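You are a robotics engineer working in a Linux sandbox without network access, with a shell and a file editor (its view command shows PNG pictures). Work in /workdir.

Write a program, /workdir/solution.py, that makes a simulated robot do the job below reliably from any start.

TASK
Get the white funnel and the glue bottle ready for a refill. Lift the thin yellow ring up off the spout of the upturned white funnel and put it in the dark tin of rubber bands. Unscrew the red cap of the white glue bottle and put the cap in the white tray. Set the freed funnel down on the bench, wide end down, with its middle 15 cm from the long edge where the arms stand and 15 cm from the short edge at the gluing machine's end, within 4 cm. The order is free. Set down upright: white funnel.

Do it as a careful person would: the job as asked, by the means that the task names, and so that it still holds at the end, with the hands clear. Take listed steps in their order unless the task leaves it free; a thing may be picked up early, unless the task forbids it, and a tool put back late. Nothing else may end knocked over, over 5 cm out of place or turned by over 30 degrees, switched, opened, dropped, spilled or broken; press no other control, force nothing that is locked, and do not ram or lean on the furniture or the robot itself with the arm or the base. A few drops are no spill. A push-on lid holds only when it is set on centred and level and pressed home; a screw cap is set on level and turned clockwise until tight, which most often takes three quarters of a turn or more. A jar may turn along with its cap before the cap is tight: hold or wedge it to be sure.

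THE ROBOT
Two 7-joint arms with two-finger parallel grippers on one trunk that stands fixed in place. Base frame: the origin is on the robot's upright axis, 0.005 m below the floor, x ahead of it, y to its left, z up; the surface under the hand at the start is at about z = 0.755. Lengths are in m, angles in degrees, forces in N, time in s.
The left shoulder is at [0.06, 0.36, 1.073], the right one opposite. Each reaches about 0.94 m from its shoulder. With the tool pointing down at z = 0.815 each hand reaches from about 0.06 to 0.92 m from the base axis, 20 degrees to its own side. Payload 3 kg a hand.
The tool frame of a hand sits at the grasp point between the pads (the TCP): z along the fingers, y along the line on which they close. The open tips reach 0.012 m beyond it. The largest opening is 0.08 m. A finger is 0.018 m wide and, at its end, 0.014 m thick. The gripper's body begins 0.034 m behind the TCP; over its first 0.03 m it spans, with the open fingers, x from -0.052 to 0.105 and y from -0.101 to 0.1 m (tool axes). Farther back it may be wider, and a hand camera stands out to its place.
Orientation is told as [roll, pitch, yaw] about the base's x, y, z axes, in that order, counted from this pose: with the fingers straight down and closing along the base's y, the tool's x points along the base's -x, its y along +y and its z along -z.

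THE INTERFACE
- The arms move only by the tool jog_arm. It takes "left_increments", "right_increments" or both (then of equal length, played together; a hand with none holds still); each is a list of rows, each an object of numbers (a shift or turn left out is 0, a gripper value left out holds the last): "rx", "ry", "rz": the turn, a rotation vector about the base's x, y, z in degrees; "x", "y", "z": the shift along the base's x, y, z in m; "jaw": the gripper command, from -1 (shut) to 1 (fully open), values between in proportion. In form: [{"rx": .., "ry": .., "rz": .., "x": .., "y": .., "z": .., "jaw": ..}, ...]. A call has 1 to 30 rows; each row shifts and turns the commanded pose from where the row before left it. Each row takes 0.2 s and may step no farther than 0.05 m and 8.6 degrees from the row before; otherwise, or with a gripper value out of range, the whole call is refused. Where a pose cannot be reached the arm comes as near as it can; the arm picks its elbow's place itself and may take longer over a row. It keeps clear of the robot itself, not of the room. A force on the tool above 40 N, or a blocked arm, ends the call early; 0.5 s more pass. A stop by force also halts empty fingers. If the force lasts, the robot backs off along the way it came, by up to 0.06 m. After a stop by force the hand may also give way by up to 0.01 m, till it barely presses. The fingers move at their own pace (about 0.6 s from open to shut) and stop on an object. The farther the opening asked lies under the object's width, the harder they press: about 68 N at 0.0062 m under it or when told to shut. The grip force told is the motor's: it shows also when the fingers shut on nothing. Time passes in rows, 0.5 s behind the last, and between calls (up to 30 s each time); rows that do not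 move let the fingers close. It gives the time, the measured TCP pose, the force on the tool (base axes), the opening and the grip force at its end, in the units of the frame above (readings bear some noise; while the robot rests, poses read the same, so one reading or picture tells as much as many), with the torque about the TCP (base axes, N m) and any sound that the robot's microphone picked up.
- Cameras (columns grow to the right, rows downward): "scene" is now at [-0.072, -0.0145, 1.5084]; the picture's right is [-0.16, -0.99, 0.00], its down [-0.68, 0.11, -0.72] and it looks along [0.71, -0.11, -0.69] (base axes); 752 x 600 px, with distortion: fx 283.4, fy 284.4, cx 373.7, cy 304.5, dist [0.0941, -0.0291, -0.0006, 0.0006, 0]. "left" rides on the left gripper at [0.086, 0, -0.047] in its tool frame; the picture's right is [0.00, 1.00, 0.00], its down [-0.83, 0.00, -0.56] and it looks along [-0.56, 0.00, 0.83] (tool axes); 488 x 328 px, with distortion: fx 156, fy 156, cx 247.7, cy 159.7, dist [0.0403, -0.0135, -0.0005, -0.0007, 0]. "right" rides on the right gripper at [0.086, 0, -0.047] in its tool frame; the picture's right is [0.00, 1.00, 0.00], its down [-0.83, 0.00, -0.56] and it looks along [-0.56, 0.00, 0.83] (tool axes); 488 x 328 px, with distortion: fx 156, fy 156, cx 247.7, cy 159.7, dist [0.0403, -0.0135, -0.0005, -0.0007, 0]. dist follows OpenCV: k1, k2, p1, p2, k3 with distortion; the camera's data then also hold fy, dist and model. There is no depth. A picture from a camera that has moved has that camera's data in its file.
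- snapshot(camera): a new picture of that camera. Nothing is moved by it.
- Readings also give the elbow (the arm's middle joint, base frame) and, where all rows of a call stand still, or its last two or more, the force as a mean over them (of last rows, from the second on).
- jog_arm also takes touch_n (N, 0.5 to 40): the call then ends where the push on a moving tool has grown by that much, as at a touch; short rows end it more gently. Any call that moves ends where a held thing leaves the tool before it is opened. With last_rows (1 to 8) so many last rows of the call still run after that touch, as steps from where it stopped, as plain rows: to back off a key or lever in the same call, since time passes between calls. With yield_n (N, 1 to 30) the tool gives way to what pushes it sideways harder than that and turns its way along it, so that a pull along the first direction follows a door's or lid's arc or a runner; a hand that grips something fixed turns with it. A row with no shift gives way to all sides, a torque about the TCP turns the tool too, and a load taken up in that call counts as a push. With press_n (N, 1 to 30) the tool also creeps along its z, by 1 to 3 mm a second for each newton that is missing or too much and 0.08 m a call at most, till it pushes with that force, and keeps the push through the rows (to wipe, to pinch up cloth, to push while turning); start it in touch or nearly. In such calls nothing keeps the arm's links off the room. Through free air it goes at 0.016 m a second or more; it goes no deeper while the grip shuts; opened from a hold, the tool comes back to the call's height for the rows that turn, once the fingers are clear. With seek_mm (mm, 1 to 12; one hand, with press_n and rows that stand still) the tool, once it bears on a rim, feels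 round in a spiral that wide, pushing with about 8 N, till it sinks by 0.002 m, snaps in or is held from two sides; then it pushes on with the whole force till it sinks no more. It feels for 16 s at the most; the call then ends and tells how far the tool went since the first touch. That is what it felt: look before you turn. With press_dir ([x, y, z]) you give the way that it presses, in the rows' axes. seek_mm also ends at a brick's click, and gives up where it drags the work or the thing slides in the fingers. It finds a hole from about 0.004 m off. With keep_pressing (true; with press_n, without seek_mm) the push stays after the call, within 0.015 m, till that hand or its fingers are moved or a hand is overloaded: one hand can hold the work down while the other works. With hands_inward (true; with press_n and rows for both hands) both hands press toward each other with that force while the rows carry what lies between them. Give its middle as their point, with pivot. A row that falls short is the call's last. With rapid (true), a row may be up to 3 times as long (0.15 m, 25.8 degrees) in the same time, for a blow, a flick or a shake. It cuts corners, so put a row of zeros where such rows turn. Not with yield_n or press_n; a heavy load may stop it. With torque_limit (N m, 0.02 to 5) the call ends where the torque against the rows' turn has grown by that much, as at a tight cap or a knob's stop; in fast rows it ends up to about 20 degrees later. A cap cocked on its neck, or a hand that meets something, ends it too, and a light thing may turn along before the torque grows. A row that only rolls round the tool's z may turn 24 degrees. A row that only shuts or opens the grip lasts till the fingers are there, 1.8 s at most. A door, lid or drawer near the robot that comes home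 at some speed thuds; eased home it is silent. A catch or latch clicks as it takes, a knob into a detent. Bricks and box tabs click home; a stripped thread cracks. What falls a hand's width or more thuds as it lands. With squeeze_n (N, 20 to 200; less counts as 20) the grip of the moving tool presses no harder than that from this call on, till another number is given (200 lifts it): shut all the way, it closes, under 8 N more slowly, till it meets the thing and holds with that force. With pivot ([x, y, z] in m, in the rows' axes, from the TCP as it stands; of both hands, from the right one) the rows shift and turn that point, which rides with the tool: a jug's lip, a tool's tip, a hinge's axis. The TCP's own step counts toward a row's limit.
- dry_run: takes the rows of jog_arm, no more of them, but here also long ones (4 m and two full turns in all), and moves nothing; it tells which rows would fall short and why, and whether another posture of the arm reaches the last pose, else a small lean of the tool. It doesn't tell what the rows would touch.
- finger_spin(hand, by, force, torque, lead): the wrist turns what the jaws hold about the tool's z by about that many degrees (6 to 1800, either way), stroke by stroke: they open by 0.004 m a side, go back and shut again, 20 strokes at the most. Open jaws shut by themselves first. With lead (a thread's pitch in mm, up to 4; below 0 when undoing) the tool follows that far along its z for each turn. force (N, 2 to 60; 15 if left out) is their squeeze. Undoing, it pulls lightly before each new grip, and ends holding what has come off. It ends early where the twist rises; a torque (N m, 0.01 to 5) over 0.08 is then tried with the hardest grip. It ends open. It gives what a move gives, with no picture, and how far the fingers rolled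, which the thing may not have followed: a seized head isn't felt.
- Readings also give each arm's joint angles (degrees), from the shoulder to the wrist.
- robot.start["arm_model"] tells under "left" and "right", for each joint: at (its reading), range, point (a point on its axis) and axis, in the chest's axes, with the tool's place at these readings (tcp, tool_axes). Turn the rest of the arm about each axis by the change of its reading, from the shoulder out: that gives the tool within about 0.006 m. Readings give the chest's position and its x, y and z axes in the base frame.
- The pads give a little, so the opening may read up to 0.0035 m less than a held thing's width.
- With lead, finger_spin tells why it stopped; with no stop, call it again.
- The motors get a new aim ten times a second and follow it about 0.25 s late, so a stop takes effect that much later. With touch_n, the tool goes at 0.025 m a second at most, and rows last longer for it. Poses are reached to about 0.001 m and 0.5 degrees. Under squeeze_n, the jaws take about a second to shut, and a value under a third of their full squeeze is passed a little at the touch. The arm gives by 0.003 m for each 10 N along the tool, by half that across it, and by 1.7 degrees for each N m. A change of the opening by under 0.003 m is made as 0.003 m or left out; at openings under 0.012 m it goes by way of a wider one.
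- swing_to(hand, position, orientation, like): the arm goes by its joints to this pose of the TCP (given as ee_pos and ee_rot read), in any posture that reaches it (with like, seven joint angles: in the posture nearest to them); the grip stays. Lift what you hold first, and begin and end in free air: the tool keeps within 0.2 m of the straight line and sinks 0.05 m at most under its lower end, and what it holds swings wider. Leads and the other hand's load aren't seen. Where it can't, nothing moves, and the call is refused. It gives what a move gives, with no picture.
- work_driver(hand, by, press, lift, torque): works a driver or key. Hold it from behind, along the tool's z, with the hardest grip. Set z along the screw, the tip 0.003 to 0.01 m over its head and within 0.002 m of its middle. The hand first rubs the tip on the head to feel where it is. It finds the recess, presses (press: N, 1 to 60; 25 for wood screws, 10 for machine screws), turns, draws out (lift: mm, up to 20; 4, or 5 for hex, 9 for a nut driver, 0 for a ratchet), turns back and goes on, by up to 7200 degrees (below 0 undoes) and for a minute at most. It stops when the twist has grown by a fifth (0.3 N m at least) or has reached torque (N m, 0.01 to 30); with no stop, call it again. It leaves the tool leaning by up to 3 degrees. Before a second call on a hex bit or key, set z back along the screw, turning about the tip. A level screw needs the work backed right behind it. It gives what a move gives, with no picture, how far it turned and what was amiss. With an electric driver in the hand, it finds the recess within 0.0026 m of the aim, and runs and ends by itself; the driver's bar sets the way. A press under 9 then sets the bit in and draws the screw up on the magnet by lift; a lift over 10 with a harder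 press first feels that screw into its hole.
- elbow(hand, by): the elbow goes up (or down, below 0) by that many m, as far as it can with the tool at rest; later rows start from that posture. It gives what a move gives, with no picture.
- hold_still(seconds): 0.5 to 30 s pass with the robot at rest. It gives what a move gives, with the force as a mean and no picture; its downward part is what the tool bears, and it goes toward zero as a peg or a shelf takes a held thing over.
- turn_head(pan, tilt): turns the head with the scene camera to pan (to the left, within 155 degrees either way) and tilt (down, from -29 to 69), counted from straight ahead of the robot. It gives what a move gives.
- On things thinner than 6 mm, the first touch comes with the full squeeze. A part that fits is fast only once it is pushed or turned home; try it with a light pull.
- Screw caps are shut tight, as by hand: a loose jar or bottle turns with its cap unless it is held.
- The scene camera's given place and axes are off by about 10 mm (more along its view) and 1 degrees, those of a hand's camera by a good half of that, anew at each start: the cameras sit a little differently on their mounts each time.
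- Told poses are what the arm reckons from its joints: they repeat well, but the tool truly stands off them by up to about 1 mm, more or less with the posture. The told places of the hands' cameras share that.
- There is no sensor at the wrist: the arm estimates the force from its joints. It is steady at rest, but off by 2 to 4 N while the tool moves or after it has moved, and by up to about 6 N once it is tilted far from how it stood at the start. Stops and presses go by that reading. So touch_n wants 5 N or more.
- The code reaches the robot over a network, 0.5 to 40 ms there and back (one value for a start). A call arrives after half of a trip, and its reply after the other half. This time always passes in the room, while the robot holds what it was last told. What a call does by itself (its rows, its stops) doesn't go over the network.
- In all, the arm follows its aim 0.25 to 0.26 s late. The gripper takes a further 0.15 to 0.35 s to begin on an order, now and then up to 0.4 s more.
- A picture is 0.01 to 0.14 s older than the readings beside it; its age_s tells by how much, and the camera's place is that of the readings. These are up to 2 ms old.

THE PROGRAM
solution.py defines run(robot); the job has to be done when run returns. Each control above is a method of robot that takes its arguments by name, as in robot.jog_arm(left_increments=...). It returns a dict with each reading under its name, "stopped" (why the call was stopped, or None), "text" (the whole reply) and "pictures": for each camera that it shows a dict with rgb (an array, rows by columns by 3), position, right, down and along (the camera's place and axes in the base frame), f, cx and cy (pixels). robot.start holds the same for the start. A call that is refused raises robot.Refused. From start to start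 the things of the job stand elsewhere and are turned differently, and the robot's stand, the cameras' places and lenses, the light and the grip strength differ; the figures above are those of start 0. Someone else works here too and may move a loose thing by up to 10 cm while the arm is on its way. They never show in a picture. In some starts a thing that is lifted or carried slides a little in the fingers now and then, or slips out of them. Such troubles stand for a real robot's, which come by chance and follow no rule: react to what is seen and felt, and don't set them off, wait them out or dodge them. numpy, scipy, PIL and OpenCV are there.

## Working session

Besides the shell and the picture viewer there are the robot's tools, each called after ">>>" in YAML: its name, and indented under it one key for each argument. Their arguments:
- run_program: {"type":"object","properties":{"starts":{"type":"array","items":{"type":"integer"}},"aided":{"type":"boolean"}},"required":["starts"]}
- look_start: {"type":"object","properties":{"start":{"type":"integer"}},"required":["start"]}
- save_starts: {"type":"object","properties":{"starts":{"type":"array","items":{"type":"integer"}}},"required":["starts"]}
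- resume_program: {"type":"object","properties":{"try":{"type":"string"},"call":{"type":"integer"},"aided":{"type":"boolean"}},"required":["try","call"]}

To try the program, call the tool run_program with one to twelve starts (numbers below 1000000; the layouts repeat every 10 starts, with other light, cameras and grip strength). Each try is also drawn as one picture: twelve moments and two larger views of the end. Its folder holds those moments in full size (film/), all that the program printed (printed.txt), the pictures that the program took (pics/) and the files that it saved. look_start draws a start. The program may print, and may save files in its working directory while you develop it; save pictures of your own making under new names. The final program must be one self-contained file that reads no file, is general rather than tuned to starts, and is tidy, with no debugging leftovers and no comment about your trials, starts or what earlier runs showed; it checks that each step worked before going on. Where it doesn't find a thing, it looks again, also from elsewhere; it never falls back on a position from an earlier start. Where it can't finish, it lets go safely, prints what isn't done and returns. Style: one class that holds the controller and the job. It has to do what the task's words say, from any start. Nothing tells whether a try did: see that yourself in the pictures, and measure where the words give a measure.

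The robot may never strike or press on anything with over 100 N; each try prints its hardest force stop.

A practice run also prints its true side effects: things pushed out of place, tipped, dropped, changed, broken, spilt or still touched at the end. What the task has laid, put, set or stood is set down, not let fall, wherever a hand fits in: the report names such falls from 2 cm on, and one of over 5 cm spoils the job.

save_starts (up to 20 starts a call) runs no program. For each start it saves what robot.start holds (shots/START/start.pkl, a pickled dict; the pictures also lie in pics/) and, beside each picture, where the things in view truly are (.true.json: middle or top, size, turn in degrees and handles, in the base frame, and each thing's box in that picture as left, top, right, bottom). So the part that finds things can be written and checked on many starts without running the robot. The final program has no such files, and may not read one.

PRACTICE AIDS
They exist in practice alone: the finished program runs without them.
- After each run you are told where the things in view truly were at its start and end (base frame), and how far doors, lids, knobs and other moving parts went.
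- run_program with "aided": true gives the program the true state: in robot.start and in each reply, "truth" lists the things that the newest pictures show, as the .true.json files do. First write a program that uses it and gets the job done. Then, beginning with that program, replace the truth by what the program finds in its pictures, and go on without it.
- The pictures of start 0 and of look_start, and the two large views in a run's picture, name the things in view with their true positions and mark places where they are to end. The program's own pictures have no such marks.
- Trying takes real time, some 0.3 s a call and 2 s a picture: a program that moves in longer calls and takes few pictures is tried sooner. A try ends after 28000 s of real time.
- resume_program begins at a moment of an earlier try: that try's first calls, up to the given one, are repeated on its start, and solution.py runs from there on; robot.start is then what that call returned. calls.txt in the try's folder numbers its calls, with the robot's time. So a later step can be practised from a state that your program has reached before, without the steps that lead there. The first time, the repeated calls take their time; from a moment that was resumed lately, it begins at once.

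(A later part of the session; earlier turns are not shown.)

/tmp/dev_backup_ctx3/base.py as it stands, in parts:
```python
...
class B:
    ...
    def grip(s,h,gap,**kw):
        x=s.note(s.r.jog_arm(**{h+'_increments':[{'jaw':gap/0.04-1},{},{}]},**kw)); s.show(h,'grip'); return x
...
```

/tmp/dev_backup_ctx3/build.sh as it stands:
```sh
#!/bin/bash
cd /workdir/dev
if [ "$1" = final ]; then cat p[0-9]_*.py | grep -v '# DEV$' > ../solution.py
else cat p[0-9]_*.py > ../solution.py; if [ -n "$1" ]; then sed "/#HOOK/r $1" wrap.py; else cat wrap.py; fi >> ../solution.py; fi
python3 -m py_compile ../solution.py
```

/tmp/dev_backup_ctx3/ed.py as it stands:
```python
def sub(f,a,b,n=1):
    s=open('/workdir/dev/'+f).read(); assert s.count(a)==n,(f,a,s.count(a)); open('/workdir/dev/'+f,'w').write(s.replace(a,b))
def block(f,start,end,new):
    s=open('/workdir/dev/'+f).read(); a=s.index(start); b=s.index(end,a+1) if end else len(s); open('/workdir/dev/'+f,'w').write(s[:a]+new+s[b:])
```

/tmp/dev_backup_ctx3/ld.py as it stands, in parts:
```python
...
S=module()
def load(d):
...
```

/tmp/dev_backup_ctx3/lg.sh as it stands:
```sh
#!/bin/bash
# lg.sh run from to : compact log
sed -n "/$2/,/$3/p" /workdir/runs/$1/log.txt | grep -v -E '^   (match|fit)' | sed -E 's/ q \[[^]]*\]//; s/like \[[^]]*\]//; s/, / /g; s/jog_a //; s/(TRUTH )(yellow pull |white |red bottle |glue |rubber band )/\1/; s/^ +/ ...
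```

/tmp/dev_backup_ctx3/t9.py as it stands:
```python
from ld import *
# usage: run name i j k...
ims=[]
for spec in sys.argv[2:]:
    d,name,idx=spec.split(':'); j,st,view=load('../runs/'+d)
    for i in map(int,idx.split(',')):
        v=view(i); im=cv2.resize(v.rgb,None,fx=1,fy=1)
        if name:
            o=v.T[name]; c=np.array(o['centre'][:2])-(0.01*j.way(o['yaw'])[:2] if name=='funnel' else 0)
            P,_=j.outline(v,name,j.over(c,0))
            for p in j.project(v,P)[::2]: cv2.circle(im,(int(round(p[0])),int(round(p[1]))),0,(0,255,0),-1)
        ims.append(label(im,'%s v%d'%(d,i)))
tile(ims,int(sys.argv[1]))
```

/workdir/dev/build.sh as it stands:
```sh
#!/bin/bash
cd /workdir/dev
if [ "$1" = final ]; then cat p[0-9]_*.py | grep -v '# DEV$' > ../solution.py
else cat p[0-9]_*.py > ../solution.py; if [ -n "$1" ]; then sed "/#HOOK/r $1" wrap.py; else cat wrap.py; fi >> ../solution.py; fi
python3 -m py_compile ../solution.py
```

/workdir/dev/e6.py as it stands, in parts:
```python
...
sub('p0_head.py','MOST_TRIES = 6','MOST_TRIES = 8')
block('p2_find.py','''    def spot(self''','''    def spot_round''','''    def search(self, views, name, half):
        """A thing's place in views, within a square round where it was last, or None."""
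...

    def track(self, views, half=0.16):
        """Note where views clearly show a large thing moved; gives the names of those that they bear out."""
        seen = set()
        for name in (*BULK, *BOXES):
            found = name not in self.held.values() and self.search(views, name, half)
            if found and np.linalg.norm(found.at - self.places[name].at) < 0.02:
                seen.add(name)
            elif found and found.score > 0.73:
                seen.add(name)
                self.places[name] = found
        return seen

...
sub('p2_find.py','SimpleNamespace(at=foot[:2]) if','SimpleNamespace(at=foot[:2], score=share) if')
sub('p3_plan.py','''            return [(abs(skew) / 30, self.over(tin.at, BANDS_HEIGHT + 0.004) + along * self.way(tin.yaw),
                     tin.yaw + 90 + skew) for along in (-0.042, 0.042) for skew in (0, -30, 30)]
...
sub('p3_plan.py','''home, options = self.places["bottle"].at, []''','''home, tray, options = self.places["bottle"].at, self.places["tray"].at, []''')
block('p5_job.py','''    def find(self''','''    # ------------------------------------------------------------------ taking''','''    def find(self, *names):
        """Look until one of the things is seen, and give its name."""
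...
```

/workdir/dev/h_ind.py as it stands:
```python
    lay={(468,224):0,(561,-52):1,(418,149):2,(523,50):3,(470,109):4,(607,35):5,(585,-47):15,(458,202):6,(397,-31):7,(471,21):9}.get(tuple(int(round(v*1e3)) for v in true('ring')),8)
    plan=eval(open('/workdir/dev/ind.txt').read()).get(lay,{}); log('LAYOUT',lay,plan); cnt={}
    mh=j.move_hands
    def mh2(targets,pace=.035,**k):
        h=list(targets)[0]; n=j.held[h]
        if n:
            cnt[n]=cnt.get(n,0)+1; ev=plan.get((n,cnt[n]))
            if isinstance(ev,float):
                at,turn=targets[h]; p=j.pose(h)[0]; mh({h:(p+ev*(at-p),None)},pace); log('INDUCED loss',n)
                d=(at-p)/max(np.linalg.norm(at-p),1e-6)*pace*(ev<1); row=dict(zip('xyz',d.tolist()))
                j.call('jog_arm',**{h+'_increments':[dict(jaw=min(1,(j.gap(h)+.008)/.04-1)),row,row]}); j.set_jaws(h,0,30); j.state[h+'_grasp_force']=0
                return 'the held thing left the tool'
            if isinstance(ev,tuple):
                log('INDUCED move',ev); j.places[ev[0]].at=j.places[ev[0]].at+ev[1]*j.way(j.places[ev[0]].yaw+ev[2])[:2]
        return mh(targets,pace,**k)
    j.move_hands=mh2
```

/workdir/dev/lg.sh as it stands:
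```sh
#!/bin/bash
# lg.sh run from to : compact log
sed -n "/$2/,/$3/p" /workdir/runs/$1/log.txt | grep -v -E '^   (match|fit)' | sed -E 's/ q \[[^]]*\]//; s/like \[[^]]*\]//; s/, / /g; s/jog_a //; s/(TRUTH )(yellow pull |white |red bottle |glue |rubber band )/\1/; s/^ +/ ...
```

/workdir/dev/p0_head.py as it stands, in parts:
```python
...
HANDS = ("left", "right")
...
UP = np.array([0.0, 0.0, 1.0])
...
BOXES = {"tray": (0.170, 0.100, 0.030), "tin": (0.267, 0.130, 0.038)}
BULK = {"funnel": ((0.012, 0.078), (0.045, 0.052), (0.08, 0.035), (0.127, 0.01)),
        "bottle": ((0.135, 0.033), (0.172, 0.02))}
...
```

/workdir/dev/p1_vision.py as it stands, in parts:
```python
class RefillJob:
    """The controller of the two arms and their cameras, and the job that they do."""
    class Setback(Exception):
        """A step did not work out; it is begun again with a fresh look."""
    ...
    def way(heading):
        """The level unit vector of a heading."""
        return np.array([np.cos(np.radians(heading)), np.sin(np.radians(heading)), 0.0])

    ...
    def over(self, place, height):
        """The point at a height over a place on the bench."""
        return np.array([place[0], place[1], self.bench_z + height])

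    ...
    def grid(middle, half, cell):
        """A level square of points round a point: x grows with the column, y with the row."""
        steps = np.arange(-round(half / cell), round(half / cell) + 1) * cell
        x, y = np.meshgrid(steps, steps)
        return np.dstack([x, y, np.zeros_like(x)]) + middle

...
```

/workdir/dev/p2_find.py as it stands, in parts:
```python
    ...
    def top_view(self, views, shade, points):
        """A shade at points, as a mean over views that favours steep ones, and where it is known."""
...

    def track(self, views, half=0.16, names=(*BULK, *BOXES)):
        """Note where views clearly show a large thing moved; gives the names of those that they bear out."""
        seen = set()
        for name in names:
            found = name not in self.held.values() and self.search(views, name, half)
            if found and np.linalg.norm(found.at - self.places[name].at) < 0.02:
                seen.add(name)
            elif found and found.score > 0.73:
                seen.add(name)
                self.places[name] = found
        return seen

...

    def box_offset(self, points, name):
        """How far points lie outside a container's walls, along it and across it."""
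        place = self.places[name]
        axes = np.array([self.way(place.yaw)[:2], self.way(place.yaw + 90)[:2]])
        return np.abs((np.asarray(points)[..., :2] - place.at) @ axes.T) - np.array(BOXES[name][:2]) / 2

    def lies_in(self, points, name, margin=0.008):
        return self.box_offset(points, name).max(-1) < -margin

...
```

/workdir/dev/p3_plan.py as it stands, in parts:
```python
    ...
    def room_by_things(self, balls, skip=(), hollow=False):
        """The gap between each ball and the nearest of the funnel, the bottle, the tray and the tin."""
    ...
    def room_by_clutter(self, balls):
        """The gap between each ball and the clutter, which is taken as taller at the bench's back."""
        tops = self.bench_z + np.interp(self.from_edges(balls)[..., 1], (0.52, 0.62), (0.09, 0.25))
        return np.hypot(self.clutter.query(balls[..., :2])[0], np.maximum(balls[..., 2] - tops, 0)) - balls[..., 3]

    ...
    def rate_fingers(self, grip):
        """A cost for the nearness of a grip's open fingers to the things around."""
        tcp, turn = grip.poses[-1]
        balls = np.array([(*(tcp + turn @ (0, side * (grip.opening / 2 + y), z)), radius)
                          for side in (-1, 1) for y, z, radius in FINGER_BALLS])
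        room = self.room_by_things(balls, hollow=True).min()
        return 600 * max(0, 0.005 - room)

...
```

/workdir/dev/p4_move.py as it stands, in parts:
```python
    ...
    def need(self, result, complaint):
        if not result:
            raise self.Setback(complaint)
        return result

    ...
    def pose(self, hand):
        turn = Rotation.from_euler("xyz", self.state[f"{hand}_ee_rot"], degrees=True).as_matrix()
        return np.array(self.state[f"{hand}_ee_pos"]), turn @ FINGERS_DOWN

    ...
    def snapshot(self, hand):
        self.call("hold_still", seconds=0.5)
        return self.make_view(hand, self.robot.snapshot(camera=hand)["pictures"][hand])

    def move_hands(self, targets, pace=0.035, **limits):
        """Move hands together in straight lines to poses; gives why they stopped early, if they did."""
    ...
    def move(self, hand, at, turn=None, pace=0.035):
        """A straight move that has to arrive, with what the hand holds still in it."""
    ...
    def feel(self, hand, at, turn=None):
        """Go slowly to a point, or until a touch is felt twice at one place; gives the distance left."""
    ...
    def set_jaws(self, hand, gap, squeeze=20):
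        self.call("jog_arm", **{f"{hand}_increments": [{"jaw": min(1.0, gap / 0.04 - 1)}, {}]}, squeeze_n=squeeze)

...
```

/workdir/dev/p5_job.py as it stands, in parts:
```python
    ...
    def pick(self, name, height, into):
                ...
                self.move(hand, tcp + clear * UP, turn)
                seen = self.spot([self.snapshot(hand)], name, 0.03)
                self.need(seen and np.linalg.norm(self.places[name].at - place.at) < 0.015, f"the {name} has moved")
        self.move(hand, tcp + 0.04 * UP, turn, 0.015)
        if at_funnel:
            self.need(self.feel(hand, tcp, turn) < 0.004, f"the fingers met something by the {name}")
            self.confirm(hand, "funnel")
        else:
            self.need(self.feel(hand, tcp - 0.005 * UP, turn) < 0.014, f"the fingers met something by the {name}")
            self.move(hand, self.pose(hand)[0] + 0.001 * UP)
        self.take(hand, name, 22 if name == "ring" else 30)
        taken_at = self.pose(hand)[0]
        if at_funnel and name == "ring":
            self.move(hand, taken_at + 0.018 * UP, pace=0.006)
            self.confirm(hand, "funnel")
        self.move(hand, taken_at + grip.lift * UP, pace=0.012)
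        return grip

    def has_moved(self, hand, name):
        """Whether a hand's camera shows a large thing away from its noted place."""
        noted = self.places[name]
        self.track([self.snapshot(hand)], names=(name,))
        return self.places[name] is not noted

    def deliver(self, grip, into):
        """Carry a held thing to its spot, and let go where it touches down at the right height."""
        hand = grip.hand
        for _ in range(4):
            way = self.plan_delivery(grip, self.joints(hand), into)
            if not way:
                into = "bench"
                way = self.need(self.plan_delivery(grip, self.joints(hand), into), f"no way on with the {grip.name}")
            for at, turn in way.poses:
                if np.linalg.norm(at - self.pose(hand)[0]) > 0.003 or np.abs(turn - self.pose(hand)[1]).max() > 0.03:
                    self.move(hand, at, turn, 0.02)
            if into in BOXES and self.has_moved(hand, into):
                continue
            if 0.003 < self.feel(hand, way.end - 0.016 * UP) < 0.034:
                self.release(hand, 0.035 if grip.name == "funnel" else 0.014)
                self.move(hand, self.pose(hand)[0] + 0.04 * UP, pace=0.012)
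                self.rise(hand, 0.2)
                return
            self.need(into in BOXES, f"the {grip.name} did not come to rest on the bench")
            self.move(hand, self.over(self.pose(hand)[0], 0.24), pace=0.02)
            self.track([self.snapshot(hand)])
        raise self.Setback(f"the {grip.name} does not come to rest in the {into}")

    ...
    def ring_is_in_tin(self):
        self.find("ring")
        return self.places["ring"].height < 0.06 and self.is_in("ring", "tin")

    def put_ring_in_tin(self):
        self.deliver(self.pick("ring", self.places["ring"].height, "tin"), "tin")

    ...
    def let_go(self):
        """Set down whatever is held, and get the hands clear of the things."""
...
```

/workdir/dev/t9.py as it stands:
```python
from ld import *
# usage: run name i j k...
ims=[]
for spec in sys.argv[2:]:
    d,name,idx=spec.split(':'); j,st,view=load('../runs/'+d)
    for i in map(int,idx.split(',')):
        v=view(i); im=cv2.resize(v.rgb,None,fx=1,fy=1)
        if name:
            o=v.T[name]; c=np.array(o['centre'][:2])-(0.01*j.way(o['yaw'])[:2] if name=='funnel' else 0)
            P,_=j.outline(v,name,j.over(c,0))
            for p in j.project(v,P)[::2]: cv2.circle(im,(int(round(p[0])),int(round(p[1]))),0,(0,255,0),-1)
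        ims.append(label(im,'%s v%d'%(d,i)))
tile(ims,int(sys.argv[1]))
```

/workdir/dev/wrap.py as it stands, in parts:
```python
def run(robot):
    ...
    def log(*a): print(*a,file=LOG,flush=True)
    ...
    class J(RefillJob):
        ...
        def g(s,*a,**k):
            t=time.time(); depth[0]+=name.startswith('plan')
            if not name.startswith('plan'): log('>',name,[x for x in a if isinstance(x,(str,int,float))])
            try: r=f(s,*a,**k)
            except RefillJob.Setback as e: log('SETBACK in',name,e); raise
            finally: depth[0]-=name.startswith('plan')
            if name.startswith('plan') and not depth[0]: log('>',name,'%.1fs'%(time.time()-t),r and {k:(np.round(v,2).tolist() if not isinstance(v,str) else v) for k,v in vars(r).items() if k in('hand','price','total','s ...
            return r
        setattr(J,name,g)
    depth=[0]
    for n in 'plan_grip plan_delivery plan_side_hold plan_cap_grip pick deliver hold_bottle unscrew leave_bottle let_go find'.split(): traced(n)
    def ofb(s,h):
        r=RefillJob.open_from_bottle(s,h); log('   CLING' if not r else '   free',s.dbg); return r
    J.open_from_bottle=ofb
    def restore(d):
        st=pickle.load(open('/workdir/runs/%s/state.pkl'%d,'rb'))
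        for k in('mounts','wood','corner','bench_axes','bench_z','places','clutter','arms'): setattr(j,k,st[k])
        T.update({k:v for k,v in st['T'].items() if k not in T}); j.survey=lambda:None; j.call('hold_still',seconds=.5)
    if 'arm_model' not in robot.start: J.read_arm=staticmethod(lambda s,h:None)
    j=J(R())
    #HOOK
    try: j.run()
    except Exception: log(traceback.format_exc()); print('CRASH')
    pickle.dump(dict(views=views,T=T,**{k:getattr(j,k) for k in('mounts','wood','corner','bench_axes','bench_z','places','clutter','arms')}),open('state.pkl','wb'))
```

```bash
cd /workdir && for s in 30 32; do echo == $s; grep -n -B6 -A3 -E 'SETBACK in (deliver|pick|unscrew)' runs/029_start$s/log.txt | grep -v -E '   (match|fit)' | sed -E 's/ q \[[^]]*\]//; s/like \[[^]]*\]//; s/0\././g' | cut -c1-140; done
```

```text
== 30
69- #47 62s jog_a l [.5674, .2087, .918] F [-.3, 1.2, 3.3] g .0278 19.6   
70-      TRUTH yellow pull ring [.702, .194, .822] 175.0 1
71- #48 64s jog_a l [.7012, .1902, .8325] F [-1.3, 1.3, 3.5] g .0278 19.3   
72-      TRUTH yellow pull ring [.745, .178, .761] 144.0 0
73- #49 66s jog_a l [.7631, .1797, .8308] F [-.9, -.5, 2.5] g .0159 .0   STOP stopped in row 4 (left hand): the held thing left the tool; th
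74- #52 69s jog_a l [.7631, .1796, .8308] F [-1.4, .4, 1.5] g .04 .0   
75:SETBACK in deliver the ring is not in the left hand
76-> let_go []
77- #53 71s jog_a l [.763, .1797, .9983] F [.2, .1, 1.4] g .04 .1   
78-> find ['ring']
--
123- #65 85s jog_a l [.7447, .1792, .8108] F [.1, .0, 2.6] g .0461 .0   
124- #66 86s jog_a l [.7448, .1794, .8084] F [-1.2, .9, 2.6] g .0461 .0   STOP stopped in row 4 (left hand): the force on the tool changed b
125- #67 87s jog_a l [.7449, .1793, .8082] F [-1.5, 1.2, 3.1] g .0458 .1   STOP stopped in row 3 (left hand): the force on the tool changed 
126:SETBACK in pick the fingers met something by the ring
127-> let_go []
128- #68 89s jog_a l [.7443, .1796, .9977] F [-.3, 1.0, 2.2] g .0461 .0   
129-> find ['ring']
--
323- #167 248s jog_a l [.5437, -.0833, .9532] F [-1.6, .1, 2.1] g .0345 27.8   
324-INDUCED loss cap
325-      TRUTH red bottle cap [.545, -.083, .925] 16.0 0
326- #168 250s jog_a l [.5437, -.0833, .9532] F [-1.6, .1, 2.1] g .0426 .0   
327- #169 253s jog_a l [.5436, -.0834, .9532] F [-1.6, .1, 2.2] g .0 26.2   
328- #171 255s jog_a l [.5437, -.0834, .9532] F [-1.6, .1, 2.1] g .04 .0   
329:SETBACK in unscrew the cap is not in the left hand
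330-> let_go []
331- #172 256s jog_a l [.544, -.0831, .9981] F [.6, -.4, 1.9] g .04 .0   
332- #173 259s swing l [.4598, .4702, 1.1183] F [-.4, -.4, 1.9] g .04 .0   
== 32
70- #48 65s jog_a l [.6174, .1786, .8349] F [.8, 1.1, -.5] g .0276 18.2   
71-INDUCED loss ring
72-      TRUTH yellow pull ring [.621, .18, .754] 123.0 0
73- #49 66s jog_a l [.6507, .1839, .8124] F [-.1, .5, -1.8] g .0357 .0   
74- #50 69s jog_a l [.6506, .1839, .8125] F [.0, .5, -1.8] g .0 51.9   
75- #52 71s jog_a l [.6506, .1839, .8125] F [-.1, .4, -1.8] g .0399 .1   
76:SETBACK in deliver the ring is not in the left hand
77-> let_go []
78- #53 73s jog_a l [.6503, .1829, .9924] F [-1.5, .3, -2.8] g .0399 .0   
79-> find ['ring']
--
284- #159 250s jog_a l [.5298, -.1566, .8412] F [-.2, -.2, .9] g .0347 28.0   
285-INDUCED loss cap
286-      TRUTH red bottle cap [.523, -.145, .764] -66.0 180
287- #160 251s jog_a l [.5294, -.1467, .8029] F [-1.6, 1.8, -.3] g .0423 .1   
288- #161 254s jog_a l [.5297, -.1468, .8027] F [-2.1, 1.5, -.7] g .0 25.8   
289- #163 257s jog_a l [.5298, -.1468, .8027] F [-2.1, 1.4, -.7] g .0399 .0   
290:SETBACK in deliver the cap is not in the left hand
291-> let_go []
292- #164 258s jog_a l [.5292, -.1466, .9918] F [-1.2, 2.0, -1.4] g .0399 .0   
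293- #165 261s swing l [.4598, .4698, 1.1128] F [-1.5, .7, -.2] g .0399 .0   
```

```bash
cd /workdir && awk '/INDUCED move/{f=1} f{print; n++} n>16{exit}' runs/029_start31/log.txt | grep -E 'match' | cut -c1-150; echo; awk '/INDUCED loss ring/{f=1} f{print; n++} n>95{exit}' runs/029_start25/log.txt | grep -v -E 'v[0-9]+ (funnel|bottle)' | sed -E 's/ q \[[^]]*\]//; s/like \[[^]]*\]//; s/0\././g' | cut -c1-130; grep -h -B1 -A1 -E 'match v[0-9]+ (tin|tray)' runs/029_start3[0278]/log.txt | awk '/^ #/{p=1;next} /match v[0-9]+ (tin|tray)/{if(p)print; p=0; next} {p=0}'
```

```text
   match v15 tin 0.03 h 0.030 NO [0.961, 0.011] 3.0 err [139.4, 16.8]

INDUCED loss ring
      TRUTH yellow pull ring [.715, .064, .745] 111.0 0
 #50 69s jog_a l [.734, .084, .8007] F [.1, .8, -1.1] g .0357 .0   
 #51 72s jog_a l [.7339, .0837, .8008] F [.3, .8, -1.6] g .0001 .0   
 #58 79s jog_a l [.7339, .0837, .8008] F [.2, .9, -1.6] g .04 .2   
SETBACK in deliver the ring is not in the left hand
> let_go []
 #59 81s jog_a l [.7341, .0844, .9824] F [.6, .3, -1.1] g .04 .1   
> find ['ring']
   match v15 tray .37 h .026 NO [.843, -.183] 177.0 err [126.0, -135.0]
   match v15 tin .95 h .030 ok [.807, .15] 108.0 err [-1.0, 3.0]
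   match v15 ring .00 h .073 NO [.562, -.069] .0 err [-152.9, -132.9] yawerr -21.0
   match v15 ring .24 h .036 NO [.784, .139] 117.0 err [69.0, 75.0] yawerr -84.0
   match v15 ring .73 h .004 ok [.713, .065] 21.0 err [-2.1, .8] yawerr .0
> find ['tin']
   match v16 tray .37 h .026 NO [.843, -.183] 177.0 err [126.0, -135.0]
   match v16 tin .96 h .030 ok [.807, .15] 108.0 err [-1.0, 3.0]
> pick ['ring', .004, 'tin']
> plan_grip 1.0s {'hand': 'left', 'price': 2.4, 'total': 3.61}
 #64 88s swing l [.713, .0651, .9826] F [1.3, .9, -1.3] g .04 .1   
 #65 89s jog_a l [.7129, .065, .9825] F [1.2, .9, -1.2] g .0601 .1   
   match v17 tray .86 h .026 ok [.714, -.048] 93.0 err [-3.0, .0]
   match v17 tin .79 h .030 ok [.804, .153] 108.0 err [-4.0, 6.0]
   match v17 ring -.07 h .073 NO [.563, -.046] 132.0 err [-152.2, -11.1] yawerr -69.0
   match v17 ring .23 h .036 NO [.848, .112] 45.0 err [133.0, 48.0] yawerr 24.0
   match v17 ring .83 h .004 ok [.714, .065] 21.0 err [-1.1, .8] yawerr .0
 #68 93s jog_a l [.714, .0648, .8315] F [-.3, -.6, -1.5] g .0601 .0   
   match v18 ring .00 h .073 NO [.559, -.071] .0 err [-156.3, -134.6] yawerr -21.0
   match v18 ring .22 h .036 NO [.838, .149] 147.0 err [123.0, 85.0] yawerr -54.0
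   match v18 ring .90 h .004 ok [.714, .065] 21.0 err [-1.1, .8] yawerr .0
 #71 95s jog_a l [.714, .0647, .7955] F [.2, .4, -.9] g .0601 .1   
 #72 97s jog_a l [.7148, .0644, .7848] F [.9, -.1, -.7] g .0602 .4   STOP stopped in row 8 (left hand): the force on the tool chan
 #73 98s jog_a l [.7143, .0642, .7848] F [.2, -.2, -.2] g .0601 .0   STOP stopped in row 3 (left hand): the force on the tool chan
SETBACK in pick the fingers met something by the ring
> let_go []
 #74 100s jog_a l [.7138, .0649, .9827] F [-.1, .6, -1.0] g .0601 .1   
> find ['ring']
   match v19 tray .86 h .026 ok [.717, -.048] 93.0 err [.0, .0]
   match v19 tin .79 h .030 ok [.804, .153] 108.0 err [-4.0, 6.0]
   match v19 ring -.06 h .073 NO [.563, -.046] 135.0 err [-151.9, -11.2] yawerr -66.0
   match v19 ring .36 h .036 NO [.784, .14] 123.0 err [69.0, 76.0] yawerr -78.0
   match v19 ring .80 h .004 ok [.714, .065] 21.0 err [-1.1, .8] yawerr .0
> find ['tin']
 #77 107s swing l [.7265, .1742, 1.0163] F [.6, -.1, -2.3] g .0601 .1   
   match v20 tray .79 h .026 ok [.714, -.048] 9.0 err [-3.0, .0]
   match v20 tin .91 h .030 ok [.81, .147] 108.0 err [2.0, .0]
> pick ['ring', .004, 'tin']
> plan_grip .4s {'hand': 'left', 'price': 2.17, 'total': 3.31}
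 #80 111s jog_a l [.714, .0643, .9833] F [.1, .0, -.4] g .0601 .0   
 #81 112s jog_a l [.714, .0645, .9832] F [.5, .5, -.7] g .0601 .1   
   match v21 tray .84 h .026 ok [.717, -.048] 93.0 err [.0, .0]
   match v21 tin .85 h .030 ok [.81, .15] 108.0 err [2.0, 3.0]
   match v21 ring .19 h .073 NO [.564, -.064] 6.0 err [-151.3, -128.3] yawerr 39.0
   match v21 ring .26 h .036 NO [.757, .217] 105.0 err [42.0, 153.0] yawerr 84.0
   match v21 ring .80 h .004 ok [.714, .066] 21.0 err [-1.1, 1.8] yawerr .0
 #84 116s jog_a l [.7141, .0661, .8305] F [.2, .0, -1.6] g .0601 .0   
   match v23 tin 0.62 h 0.030 ok [0.852, 0.183] 117.0 err [-3.0, 16.0]
   match v49 tray 0.58 h 0.026 ok [0.762, -0.033] 108.0 err [-5.0, 0.0]
   match v19 tin 0.62 h 0.030 ok [0.765, 0.21] 111.0 err [-8.0, 9.0]
   match v19 tin 0.66 h 0.030 ok [0.747, 0.195] 111.0 err [-6.0, 3.0]
   match v35 tray 0.37 h 0.026 NO [0.635, -0.01] 90.0 err [-37.8, -2.2]
   match v37 tray 0.67 h 0.026 ok [0.668, -0.007] 90.0 err [-5.8, 1.8]
   match v19 tin 0.61 h 0.030 ok [0.813, 0.033] 96.0 err [1.0, 18.0]
   match v41 tray 0.61 h 0.026 ok [0.684, -0.159] 93.0 err [-7.0, 4.0]
```

```bash
cd /workdir/dev && grep -n -B2 -A3 'INDUCED move' ../runs/029_start37/log.txt | cut -c1-120; grep -n 'match v3[0-9] tray' ../runs/029_start37/log.txt; python3 t9.py 3 029_start30::23,49 029_start31::15 029_start32::19 029_start37::19,37 029_start38::19,41
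```

```text
270-      TRUTH red bottle cap [0.429, -0.307, 0.931] 95.0 0
271- #159 241s jog_a l [0.4281, -0.3077, 0.9376] F [-1.7, 0.5, 1.8] g 0.0347 27.2 q [65, 48, -7, 66, 6, 66, 102]   
272:INDUCED move ('tray', 0.04, 90)
273-      TRUTH red bottle cap [0.428, -0.307, 0.953] 95.0 0
274- #160 242s jog_a l [0.4276, -0.3075, 0.9597] F [-2.3, 0.8, 1.1] g 0.0347 27.7 q [65, 47, -7, 64, 5, 69, 102]   
275- #161 243s jog_a l [0.4277, -0.3076, 0.9599] F [0.2, 1.5, 1.4] g 0.0347 27.5 q [61, 47, 1, 65, 0, 69, 62]   
284:   match v35 tray 0.37 h 0.026 NO [0.635, -0.01] 90.0 err [-37.8, -2.2]
293:   match v36 tray 0.91 h 0.026 ok [0.674, -0.007] 96.0 err [0.2, 1.8]
302:   match v37 tray 0.67 h 0.026 ok [0.668, -0.007] 90.0 err [-5.8, 1.8]
```

View /workdir/dev/m.png

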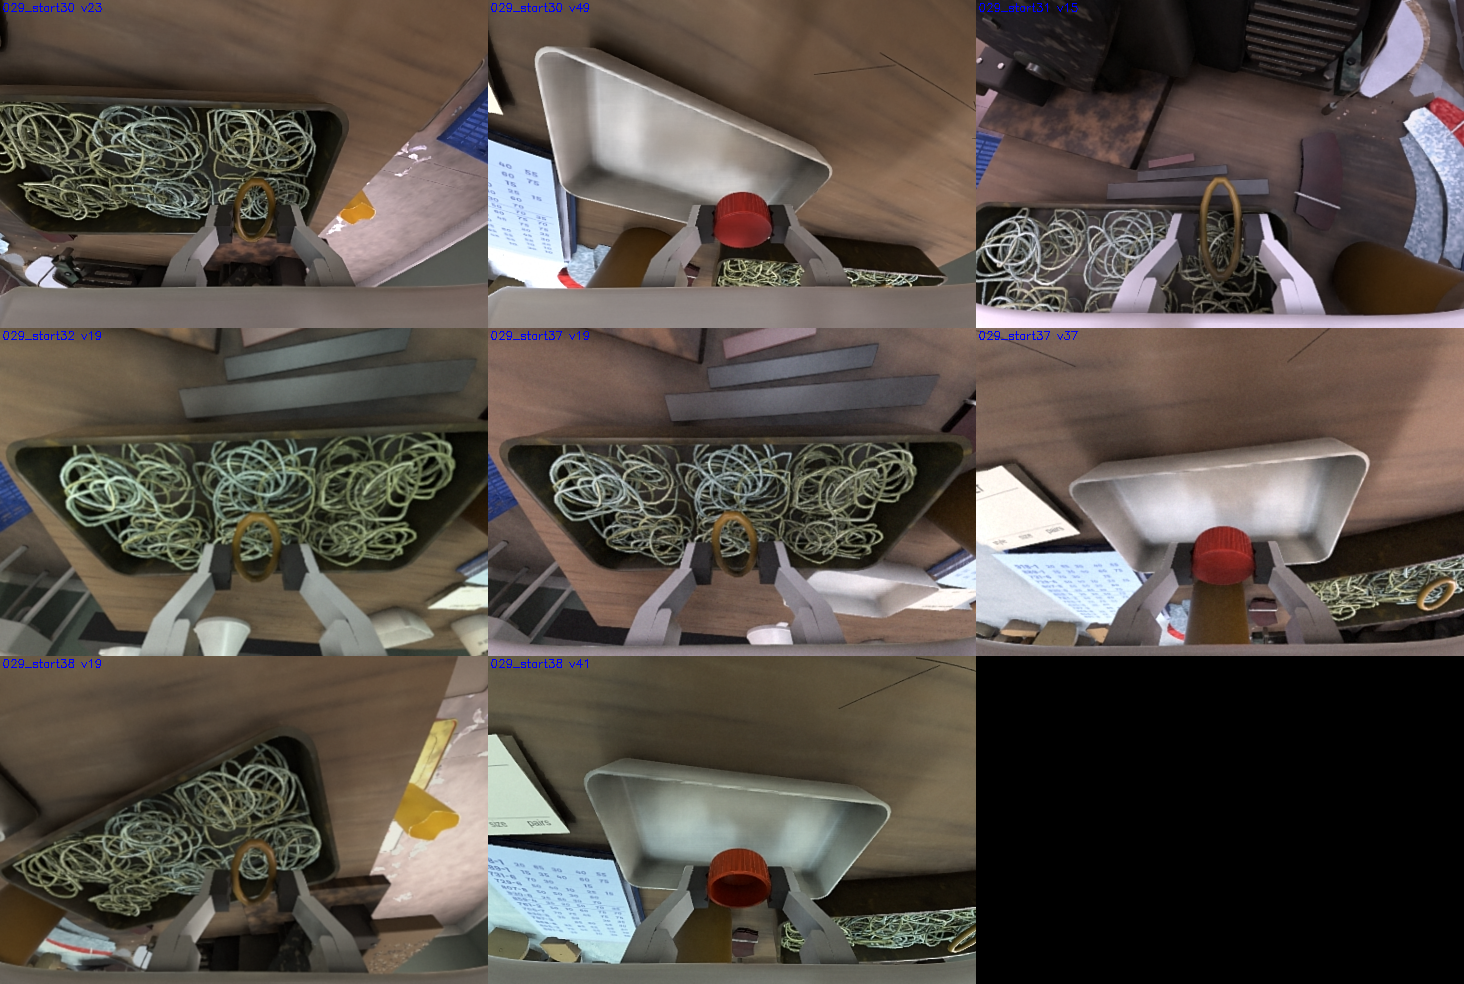

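```bash
cd /workdir/dev && cat > t19.py <<'EOF'
from ld import *
for d,n,i in (('30','tin',23),('30','tray',49),('31','tin',15),('32','tin',19),('37','tin',19),('37','tray',35),('37','tray',37),('38','tin',19),('38','tray',41)):
    j,st,view=load('../runs/029_start'+d); v=view(i); o=v.T[n]; c=np.array(o['centre'][:2]); out=[]
    for far,ang in ((0,0),(.008,90),(.008,-90),(.03,90),(.03,-90),(.05,90),(.05,-90),(.05,0),(.05,180),(.1,0),(.1,180)):
        j.places[n]=SimpleNamespace(at=c+far*j.way(o['yaw']+ang)[:2],yaw=o['yaw'])
        P=j.grid(j.over(j.places[n].at,S.BOXES[n][2]),.15,.004); w,k=j.top_view([v],'wood',P); ins=j.lies_in(P,n,.008)&(k>0)
        out.append(w[ins].mean())
    print(d,n,np.round(out,2))
EOF
python3 t19.py
```

```text
30 tin [0.   0.   0.   0.07 0.1  0.18 0.2  0.09 0.   0.09 0.  ]
30 tray [0.   0.   0.   0.12 0.1  0.27 0.16 0.2  0.04 0.41 0.06]
31 tin [0.01 0.01 0.02 0.01 0.14 0.02 0.23 0.01 0.07 0.01 0.08]
32 tin [0.   0.01 0.   0.1  0.05 0.22 0.09 0.08 0.08 0.1  0.11]
37 tin [0.   0.01 0.   0.06 0.06 0.13 0.11 0.09 0.06 0.11 0.09]
37 tray [0.   0.   0.01 0.08 0.04 0.2  0.06 0.15 0.02 0.21 0.02]
37 tray [0.   0.01 0.   0.13 0.   0.31 0.01 0.15 0.02 0.21 0.02]
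38 tin [0.   0.01 0.   0.1  0.03 0.19 0.09 0.13 0.01 0.15 0.01]
38 tray [0.   0.   0.   0.12 0.03 0.28 0.11 0.16 0.03 0.26 0.04]
```

```bash
cd /workdir/dev && cat > /tmp/e.py <<'EOF'
from ed import *
sub('p2_find.py','''    def track(self, views, half=0.16, names=(*BULK, *BOXES)):''','''    def track(self, views, half=0.16):''')
sub('p2_find.py','''        for name in names:''','''        for name in (*BULK, *BOXES):''')
block('p5_job.py','    def has_moved(','    def deliver(','')
sub('p2_find.py','''    def box_offset(self, points, name):''','''    def is_gone(self, hand, name):
        """Whether a close look shows bare bench where a container was noted."""
        points = self.grid(self.over(self.places[name].at, BOXES[name][2]), 0.15, 0.004)
        wood, known = self.top_view([self.snapshot(hand)], "wood", points)
        inside = self.lies_in(points, name) & (known > 0)
        self.dbg = wood[inside].mean()  # DEV
        return wood[inside].sum() > 0.06 * inside.sum()

    def box_offset(self, points, name):''')
sub('p5_job.py','''            if into in BOXES and self.has_moved(hand, into):
                continue
            if 0.003 <''','''            gone = attempt == 0 and into in BOXES and self.is_gone(hand, into)
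            if not gone and 0.003 <''')
sub('p5_job.py','''        hand = grip.hand
        for _ in range(4):
            way''','''        hand = grip.hand
        for attempt in range(4):
            way''')
sub('p3_plan.py','''600 * max(0, 0.005 - room)''','''400 * max(0, 0.009 - room)''')
sub('p5_job.py','''        else:
            self.need(self.feel(hand, tcp - 0.005 * UP, turn) < 0.014, f"the fingers met something by the {name}")
            self.move(hand, self.pose(hand)[0] + 0.001 * UP)
''','''        elif self.feel(hand, tcp - 0.005 * UP, turn) < 0.014:
            self.move(hand, self.pose(hand)[0] + 0.001 * UP)
        else:
            self.draw_into_the_open(hand, name)
            raise self.Setback(f"the fingers did not get round the {name}")
''')
sub('p5_job.py','''    def deliver(self, grip, into):''','''    def draw_into_the_open(self, hand, name):
        """With the shut fingertips on top of a small thing, slide it away from what hems it in."""
        place = self.places[name]
        self.move(hand, self.pose(hand)[0] + 0.015 * UP, pace=0.015)
        self.set_jaws(hand, 0.001)
        if place.height > 0.02 or self.feel(hand, self.over(self.pose(hand)[0], place.height + 0.008)) > 0.016:
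            return
        ways = np.array([self.way(angle) for angle in range(0, 360, 15)])
        trails = self.over(place.at, 0) + np.linspace(0.01, 0.05, 5)[:, None, None] * ways
        balls = trails @ np.eye(3, 4)
        room = np.minimum(self.room_by_things(balls, hollow=True), self.room_by_clutter(balls))
        self.move_hands({hand: (self.pose(hand)[0] + 0.05 * ways[room.sum(0).argmax()], None)}, 0.003, press_n=7)

    def deliver(self, grip, into):''')
EOF
PYTHONPATH=. python3 /tmp/e.py
python3 - <<'EOF'
s=open('/workdir/dev/wrap.py').read()
s=s.replace("    J.open_from_bottle=ofb\n","""    J.open_from_bottle=ofb
    def ig(s,h,n):
        r=RefillJob.is_gone(s,h,n); log('   GONE' if r else '   there',n,'%.3f'%s.dbg); return r
    J.is_gone=ig
""").replace("let_go find'","let_go find draw_into_the_open'")
open('/workdir/dev/wrap.py','w').write(s)
EOF
cat > h_drag.py <<'EOF'
    restore('029_start25'); j.busy_hand='left'
    for h in HANDS: j.snapshot(h)
    j.places['funnel'].at=np.array([.585,-.047]); j.places['tray'].at=np.array([.716,-.048])
    def only():
        for _ in range(3):
            try:
                if j.ring_is_in_tin(): break
                j.put_ring_in_tin()
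            except j.Setback as e: print(e); j.let_go()
    j.work=only
EOF
./build.sh h_drag.py
```

```text
(no output)
```

>>> resume_program:
  try: "029_start25"
  call: 59
  aided: true

```text
start 25: the program ran to its end; ended at 171 s after 60 calls; force stops 0; side effects: none; picture: runs/030_start25/film.png
truly, at the start (base frame, m): yellow pull ring middle [0.585, -0.047, 0.816], turned 103.0 degrees; rubber band tin middle [0.808, 0.147, 0.762], turned 108.0 degrees; glue bottle middle [0.441, -0.353, 0.827], turned -168.0 degrees; white work tray middle [0.717, -0.048, 0.758], turned 93.0 degrees; white funnel middle [0.583, -0.038, 0.805], turned 103.0 degrees; bench back strip top [0.537, -0.362, 0.743], turned 93.0 degrees; red bottle cap middle [0.441, -0.353, 0.906], turned -168.0 degrees; tangle of rubber bands middle [0.753, 0.219, 0.762], turned 108.0 degrees; tangle of rubber bands middle [0.78, 0.137, 0.762], turned 108.0 degrees; batch card middle [0.713, -0.233, 0.752], turned 102.0 degrees; rubber stamp middle [0.712, -0.363, 0.783], turned 93.0 degrees; glued block of batch cards middle [0.709, -0.238, 0.748], turned 95.0 degrees; tangle of rubber bands middle [0.811, 0.237, 0.762], turned 108.0 degrees; tangle of rubber bands middle [0.805, 0.057, 0.762], turned 108.0 degrees; tangle of rubber bands middle [0.836, 0.157, 0.762], turned 108.0 degrees; tangle of rubber bands middle [0.862, 0.076, 0.762], turned 108.0 degrees
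truly, at the end (base frame, m): yellow pull ring middle [0.813, 0.15, 0.78], turned 108.0 degrees; rubber band tin middle [0.809, 0.147, 0.762], turned 108.0 degrees; glue bottle middle [0.441, -0.353, 0.827], turned -168.0 degrees; white work tray middle [0.717, -0.048, 0.758], turned 93.0 degrees; white funnel middle [0.583, -0.038, 0.805], turned 103.0 degrees; bench back strip top [0.537, -0.362, 0.743], turned 93.0 degrees; red bottle cap middle [0.441, -0.353, 0.906], turned -168.0 degrees; rubber stamp middle [0.712, -0.363, 0.783], turned 93.0 degrees; small shoe heel middle [0.718, -0.509, 0.752], turned -62.0 degrees; large shoe heel middle [0.707, -0.565, 0.751], turned 96.0 degrees
the fingers did not get round the ring
Done.
```

```bash
cd /workdir/dev && ./lg.sh 030_start25 '> pick' '> deliver' 120 | head -50; grep -E 'there|GONE' ../runs/030_start25/log.txt
```

```text
> pick ['ring' .004 'tin']
> plan_grip .4s {'hand': 'left' 'price': 4.96 'total': 6.18}
#10 90s swing l [.7123 .0655 .983] F [.5 .9 -1.1] g .04 .2
#11 92s l [.7123 .0654 .983] F [.4 .6 -1.0] g .0601 .1
#14 96s l [.7142 .0636 .8313] F [-.3 .7 -1.0] g .0601 .0
#17 98s l [.7143 .0646 .7959] F [-.8 .2 -.7] g .0601 .0
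#18 100s l [.715 .0638 .7848] F [.0 .8 -.5] g .0602 .1   TOUCH
#19 101s l [.7147 .0637 .7847] F [-.3 1.1 -.1] g .0602 .2   TOUCH
> draw_into_the_open ['left' 'ring']
#20 102s l [.7139 .0642 .7994] F [.3 .8 -1.3] g .0601 .0
#21 107s l [.7139 .0643 .7994] F [.3 .8 -1.3] g .0006 .1
#22 112s l [.7148 .0642 .7597] F [.8 -.5 -.2] g .0006 .1   TOUCH
#23 114s l [.7144 .064 .7597] F [.3 .1 -1.6] g .0006 .2   TOUCH
TRUTH ring [.691 .105 .745] 111.0 0
#24 117s l [.6907 .1051 .7597] F [1.6 -3.0 5.9] g .0005 .1
SETBACK in pick the fingers did not get round the ring
> let_go []
#25 119s l [.6889 .1069 .9772] F [.7 .5 -1.7] g .0006 .0
> find ['ring']
> find ['tin']
#28 126s swing l [.7268 .1743 1.0159] F [-.3 .4 -3.0] g .0006 .1
> pick ['ring' .004 'tin']
> plan_grip .3s {'hand': 'left' 'price': .19 'total': 1.33}
#31 130s swing l [.6911 .1054 .9831] F [.7 .8 -1.4] g .0006 .1
#32 132s l [.6912 .1056 .983] F [.8 .8 -1.5] g .0455 .0
#35 135s l [.6895 .1072 .8311] F [.5 .6 .0] g .0455 .0
#38 138s l [.6895 .1066 .7958] F [-.5 1.5 -1.6] g .0455 .1
#39 143s l [.6897 .1067 .7547] F [-.1 .2 -1.5] g .0455 .0   TOUCH
#40 144s l [.69 .1069 .7547] F [-.5 .3 -1.4] g .0455 .1   TOUCH
#41 145s l [.6902 .1069 .7558] F [-.3 .2 -1.5] g .0455 .0
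#42 147s l [.6902 .107 .7558] F [-.3 .1 -1.4] g .0277 19.9
TRUTH ring [.69 .106 .821] 111.0 0
#44 150s l [.6898 .1069 .8306] F [.3 -1.2 -1.9] g .0277 19.8
> deliver ['tin']
   there tin 0.001
```

```bash
cd /workdir/dev && cat > ind.txt <<'EOF'
{3:{('ring',2):('tin',.05,90),('cap',2):('tray',.04,-90)},
 1:{('ring',4):.9,('cap',6):.5},
 7:{('ring',5):.3,('cap',6):.6},
 8:{('ring',4):.6,('cap',5):.8}}
EOF
cp h_ind.py h_ind2.py; cat >> h_ind2.py <<'EOF'
    if lay==8:
        rf=j.rate_fingers; j.rate_fingers=lambda g:50 if g.lean==0 else rf(g)
EOF
./build.sh h_ind2.py
```

```text
(no output)
```

>>> run_program:
  starts: [33,31,37,38]
  aided: true

```text
start 33: the program ran to its end; ended at 272 s after 177 calls; force stops 0; side effects: none; picture: runs/031_start33/film.png
truly, at the start (base frame, m): yellow pull ring middle [0.523, 0.05, 0.83], turned 28.0 degrees; rubber band tin middle [0.792, 0.158, 0.775], turned 110.0 degrees; glue bottle middle [0.476, -0.104, 0.84], turned 87.0 degrees; white work tray middle [0.708, -0.04, 0.771], turned 95.0 degrees; white funnel middle [0.531, 0.055, 0.819], turned 28.0 degrees; bench back strip top [0.541, -0.361, 0.756], turned 95.0 degrees; red bottle cap middle [0.476, -0.104, 0.92], turned 87.0 degrees; tangle of rubber bands middle [0.735, 0.228, 0.776], turned 110.0 degrees; batch card middle [0.711, -0.225, 0.765], turned 104.0 degrees; glued block of batch cards middle [0.708, -0.231, 0.761], turned 97.0 degrees; rubber stamp middle [0.716, -0.355, 0.797], turned 95.0 degrees; tangle of rubber bands middle [0.792, 0.249, 0.776], turned 110.0 degrees; tangle of rubber bands middle [0.764, 0.147, 0.776], turned 110.0 degrees; glue pot lid middle [0.864, -0.05, 0.84], turned 95.0 degrees;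 tally sheet middle [0.845, -0.201, 0.771], its own corners [[0.936, -0.263, 0.77], [0.934, -0.135, 0.771], [0.754, -0.138, 0.771], [0.756, -0.266, 0.77]], 100% lying open; tangle of rubber bands middle [0.82, 0.169, 0.776], turned 110.0 degrees
truly, at the end (base frame, m): yellow pull ring middle [0.718, 0.217, 0.794], turned -40.0 degrees; rubber band tin middle [0.787, 0.16, 0.775], turned 111.0 degrees; glue bottle middle [0.477, -0.105, 0.84], turned 97.0 degrees; white work tray middle [0.709, -0.041, 0.771], turned 95.0 degrees; white funnel middle [0.524, 0.195, 0.819], turned 28.0 degrees; bench back strip top [0.541, -0.361, 0.756], turned 95.0 degrees; rubber stamp middle [0.716, -0.355, 0.797], turned 95.0 degrees; small shoe heel middle [0.727, -0.501, 0.766], turned -60.0 degrees; large shoe heel middle [0.717, -0.557, 0.764], turned 98.0 degrees
truly, parts that move: roller head turns from 0 (shut) to 9 (open) degrees: -0 at the start, -0 to -0 on the way, -0 at the end
Done.

start 31: the program ran to its end; ended at 412 s after 299 calls; force stops 3, the hardest at 46 N; side effects: glue bottle is still touched; picture: runs/031_start31/film.png
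truly, at the start (base frame, m): yellow pull ring middle [0.561, -0.052, 0.813], turned -173.0 degrees; rubber band tin middle [0.822, -0.006, 0.759], turned 98.0 degrees; glue bottle middle [0.406, -0.22, 0.824], turned -68.0 degrees; white work tray middle [0.699, -0.184, 0.755], turned 83.0 degrees; white funnel middle [0.551, -0.054, 0.802], turned -173.0 degrees; bench back strip top [0.47, -0.464, 0.74], turned 83.0 degrees; red bottle cap middle [0.406, -0.22, 0.903], turned -68.0 degrees; rubber stamp middle [0.642, -0.494, 0.78], turned 83.0 degrees; batch card middle [0.665, -0.366, 0.749], turned 92.0 degrees; glued block of batch cards middle [0.66, -0.37, 0.745], turned 85.0 degrees; tangle of rubber bands middle [0.78, 0.074, 0.759], turned 98.0 degrees; glue pot lid middle [0.85, -0.225, 0.824], turned 83.0 degrees; tally sheet middle [0.8, -0.369, 0.754], its own corners [[0.877, -0.448, 0.753], [0.901, -0.323, 0.754], [0.724, -0.289, 0.754], [0.7, -0.415, 0.753]], 100% lying open; tangle of rubber bands middle [0.84, 0.082, 0.759], turned 98.0 degrees
truly, at the end (base frame, m): 
truly, parts that move: power knob turns from 0 (shut) to 90 (open) degrees: 0 at the start, 0 to 0 on the way, 0 at the end
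Setback: the ring is not in the right hand
Setback: the ring is not in the right hand
Setback: the ring is not in the right hand
Setback: the cap is not in the left hand
Stopped: the bottle clings to a finger
Not done: the cap is not in the tray

start 37: the program ran to its end; ended at 288 s after 187 calls; force stops 0; side effects: none; picture: runs/031_start37/film.png
truly, at the start (base frame, m): yellow pull ring middle [0.397, -0.031, 0.814], turned 4.0 degrees; rubber band tin middle [0.753, 0.192, 0.76], turned 111.0 degrees; glue bottle middle [0.427, -0.307, 0.825], turned 127.0 degrees; white work tray middle [0.673, -0.008, 0.756], turned 96.0 degrees; white funnel middle [0.407, -0.03, 0.804], turned 4.0 degrees; bench back strip top [0.512, -0.332, 0.741], turned 96.0 degrees; red bottle cap middle [0.427, -0.307, 0.905], turned 127.0 degrees; batch card middle [0.68, -0.193, 0.75], turned 105.0 degrees; glued block of batch cards middle [0.677, -0.199, 0.746], turned 98.0 degrees; rubber stamp middle [0.687, -0.323, 0.782], turned 96.0 degrees; tangle of rubber bands middle [0.726, 0.18, 0.761], turned 111.0 degrees; tangle of rubber bands middle [0.695, 0.261, 0.761], turned 111.0 degrees; tangle of rubber bands middle [0.756, 0.102, 0.761], turned 111.0 degrees; tangle of rubber bands middle [0.781, 0.203, 0.761], turned 111.0 degrees; glue pot lid middle [0.83, -0.015, 0.825], turned 96.0 degrees
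truly, at the end (base frame, m): yellow pull ring middle [0.755, 0.192, 0.779], turned -67.0 degrees; rubber band tin middle [0.754, 0.192, 0.76], turned 111.0 degrees; glue bottle middle [0.427, -0.307, 0.825], turned 133.0 degrees; white work tray middle [0.673, -0.008, 0.756], turned 96.0 degrees; white funnel middle [0.484, 0.216, 0.804], turned 4.0 degrees; bench back strip top [0.512, -0.332, 0.741], turned 96.0 degrees; large shoe heel middle [0.693, -0.525, 0.749], turned 99.0 degrees; small shoe heel middle [0.701, -0.469, 0.751], turned -58.0 degrees; rubber stamp middle [0.687, -0.323, 0.782], turned 96.0 degrees; medium shoe heel middle [0.716, -0.584, 0.752], turned 117.0 degrees
Setback: the ring is not in the left hand
Setback: the cap is not in the left hand
Done.

start 38: the program ran to its end; ended at 774 s after 416 calls; force stops 0; side effects: none; picture: runs/031_start38/film.png
truly, at the start (base frame, m): yellow pull ring middle [0.498, -0.126, 0.814], turned -155.0 degrees; rubber band tin middle [0.812, 0.015, 0.759], turned 99.0 degrees; glue bottle middle [0.457, -0.315, 0.824], turned 125.0 degrees; white work tray middle [0.691, -0.163, 0.755], turned 84.0 degrees; white funnel middle [0.489, -0.13, 0.803], turned -155.0 degrees; bench back strip top [0.464, -0.445, 0.74], turned 84.0 degrees; red bottle cap middle [0.457, -0.315, 0.904], turned 125.0 degrees; rubber stamp middle [0.637, -0.474, 0.781], turned 84.0 degrees; batch card middle [0.658, -0.345, 0.749], turned 93.0 degrees; glued block of batch cards middle [0.653, -0.35, 0.745], turned 86.0 degrees; small shoe heel middle [0.619, -0.619, 0.75], turned -71.0 degrees; large shoe heel middle [0.693, -0.558, 0.753], turned -6.0 degrees
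truly, at the end (base frame, m): yellow pull ring middle [0.815, 0.016, 0.778], turned -81.0 degrees; rubber band tin middle [0.812, 0.015, 0.759], turned 99.0 degrees; glue bottle middle [0.456, -0.315, 0.824], turned 125.0 degrees; white work tray middle [0.691, -0.166, 0.755], turned 84.0 degrees; white funnel middle [0.534, 0.096, 0.803], turned -155.0 degrees; bench back strip top [0.464, -0.445, 0.74], turned 84.0 degrees; rubber stamp middle [0.637, -0.474, 0.781], turned 84.0 degrees; small shoe heel middle [0.619, -0.619, 0.75], turned -71.0 degrees; glued block of batch cards middle [0.653, -0.35, 0.745], turned 86.0 degrees; batch card middle [0.658, -0.345, 0.749], turned 93.0 degrees; large shoe heel middle [0.599, -0.671, 0.748], turned 87.0 degrees; large shoe heel middle [0.693, -0.558, 0.753], turned -6.0 degrees
Setback: the ring is not in the right hand
Setback: the fingers did not get round the ring
Setback: the fingers did not get round the ring
Setback: the cap is not in the right hand
Not done: the cap is not in the tray
```

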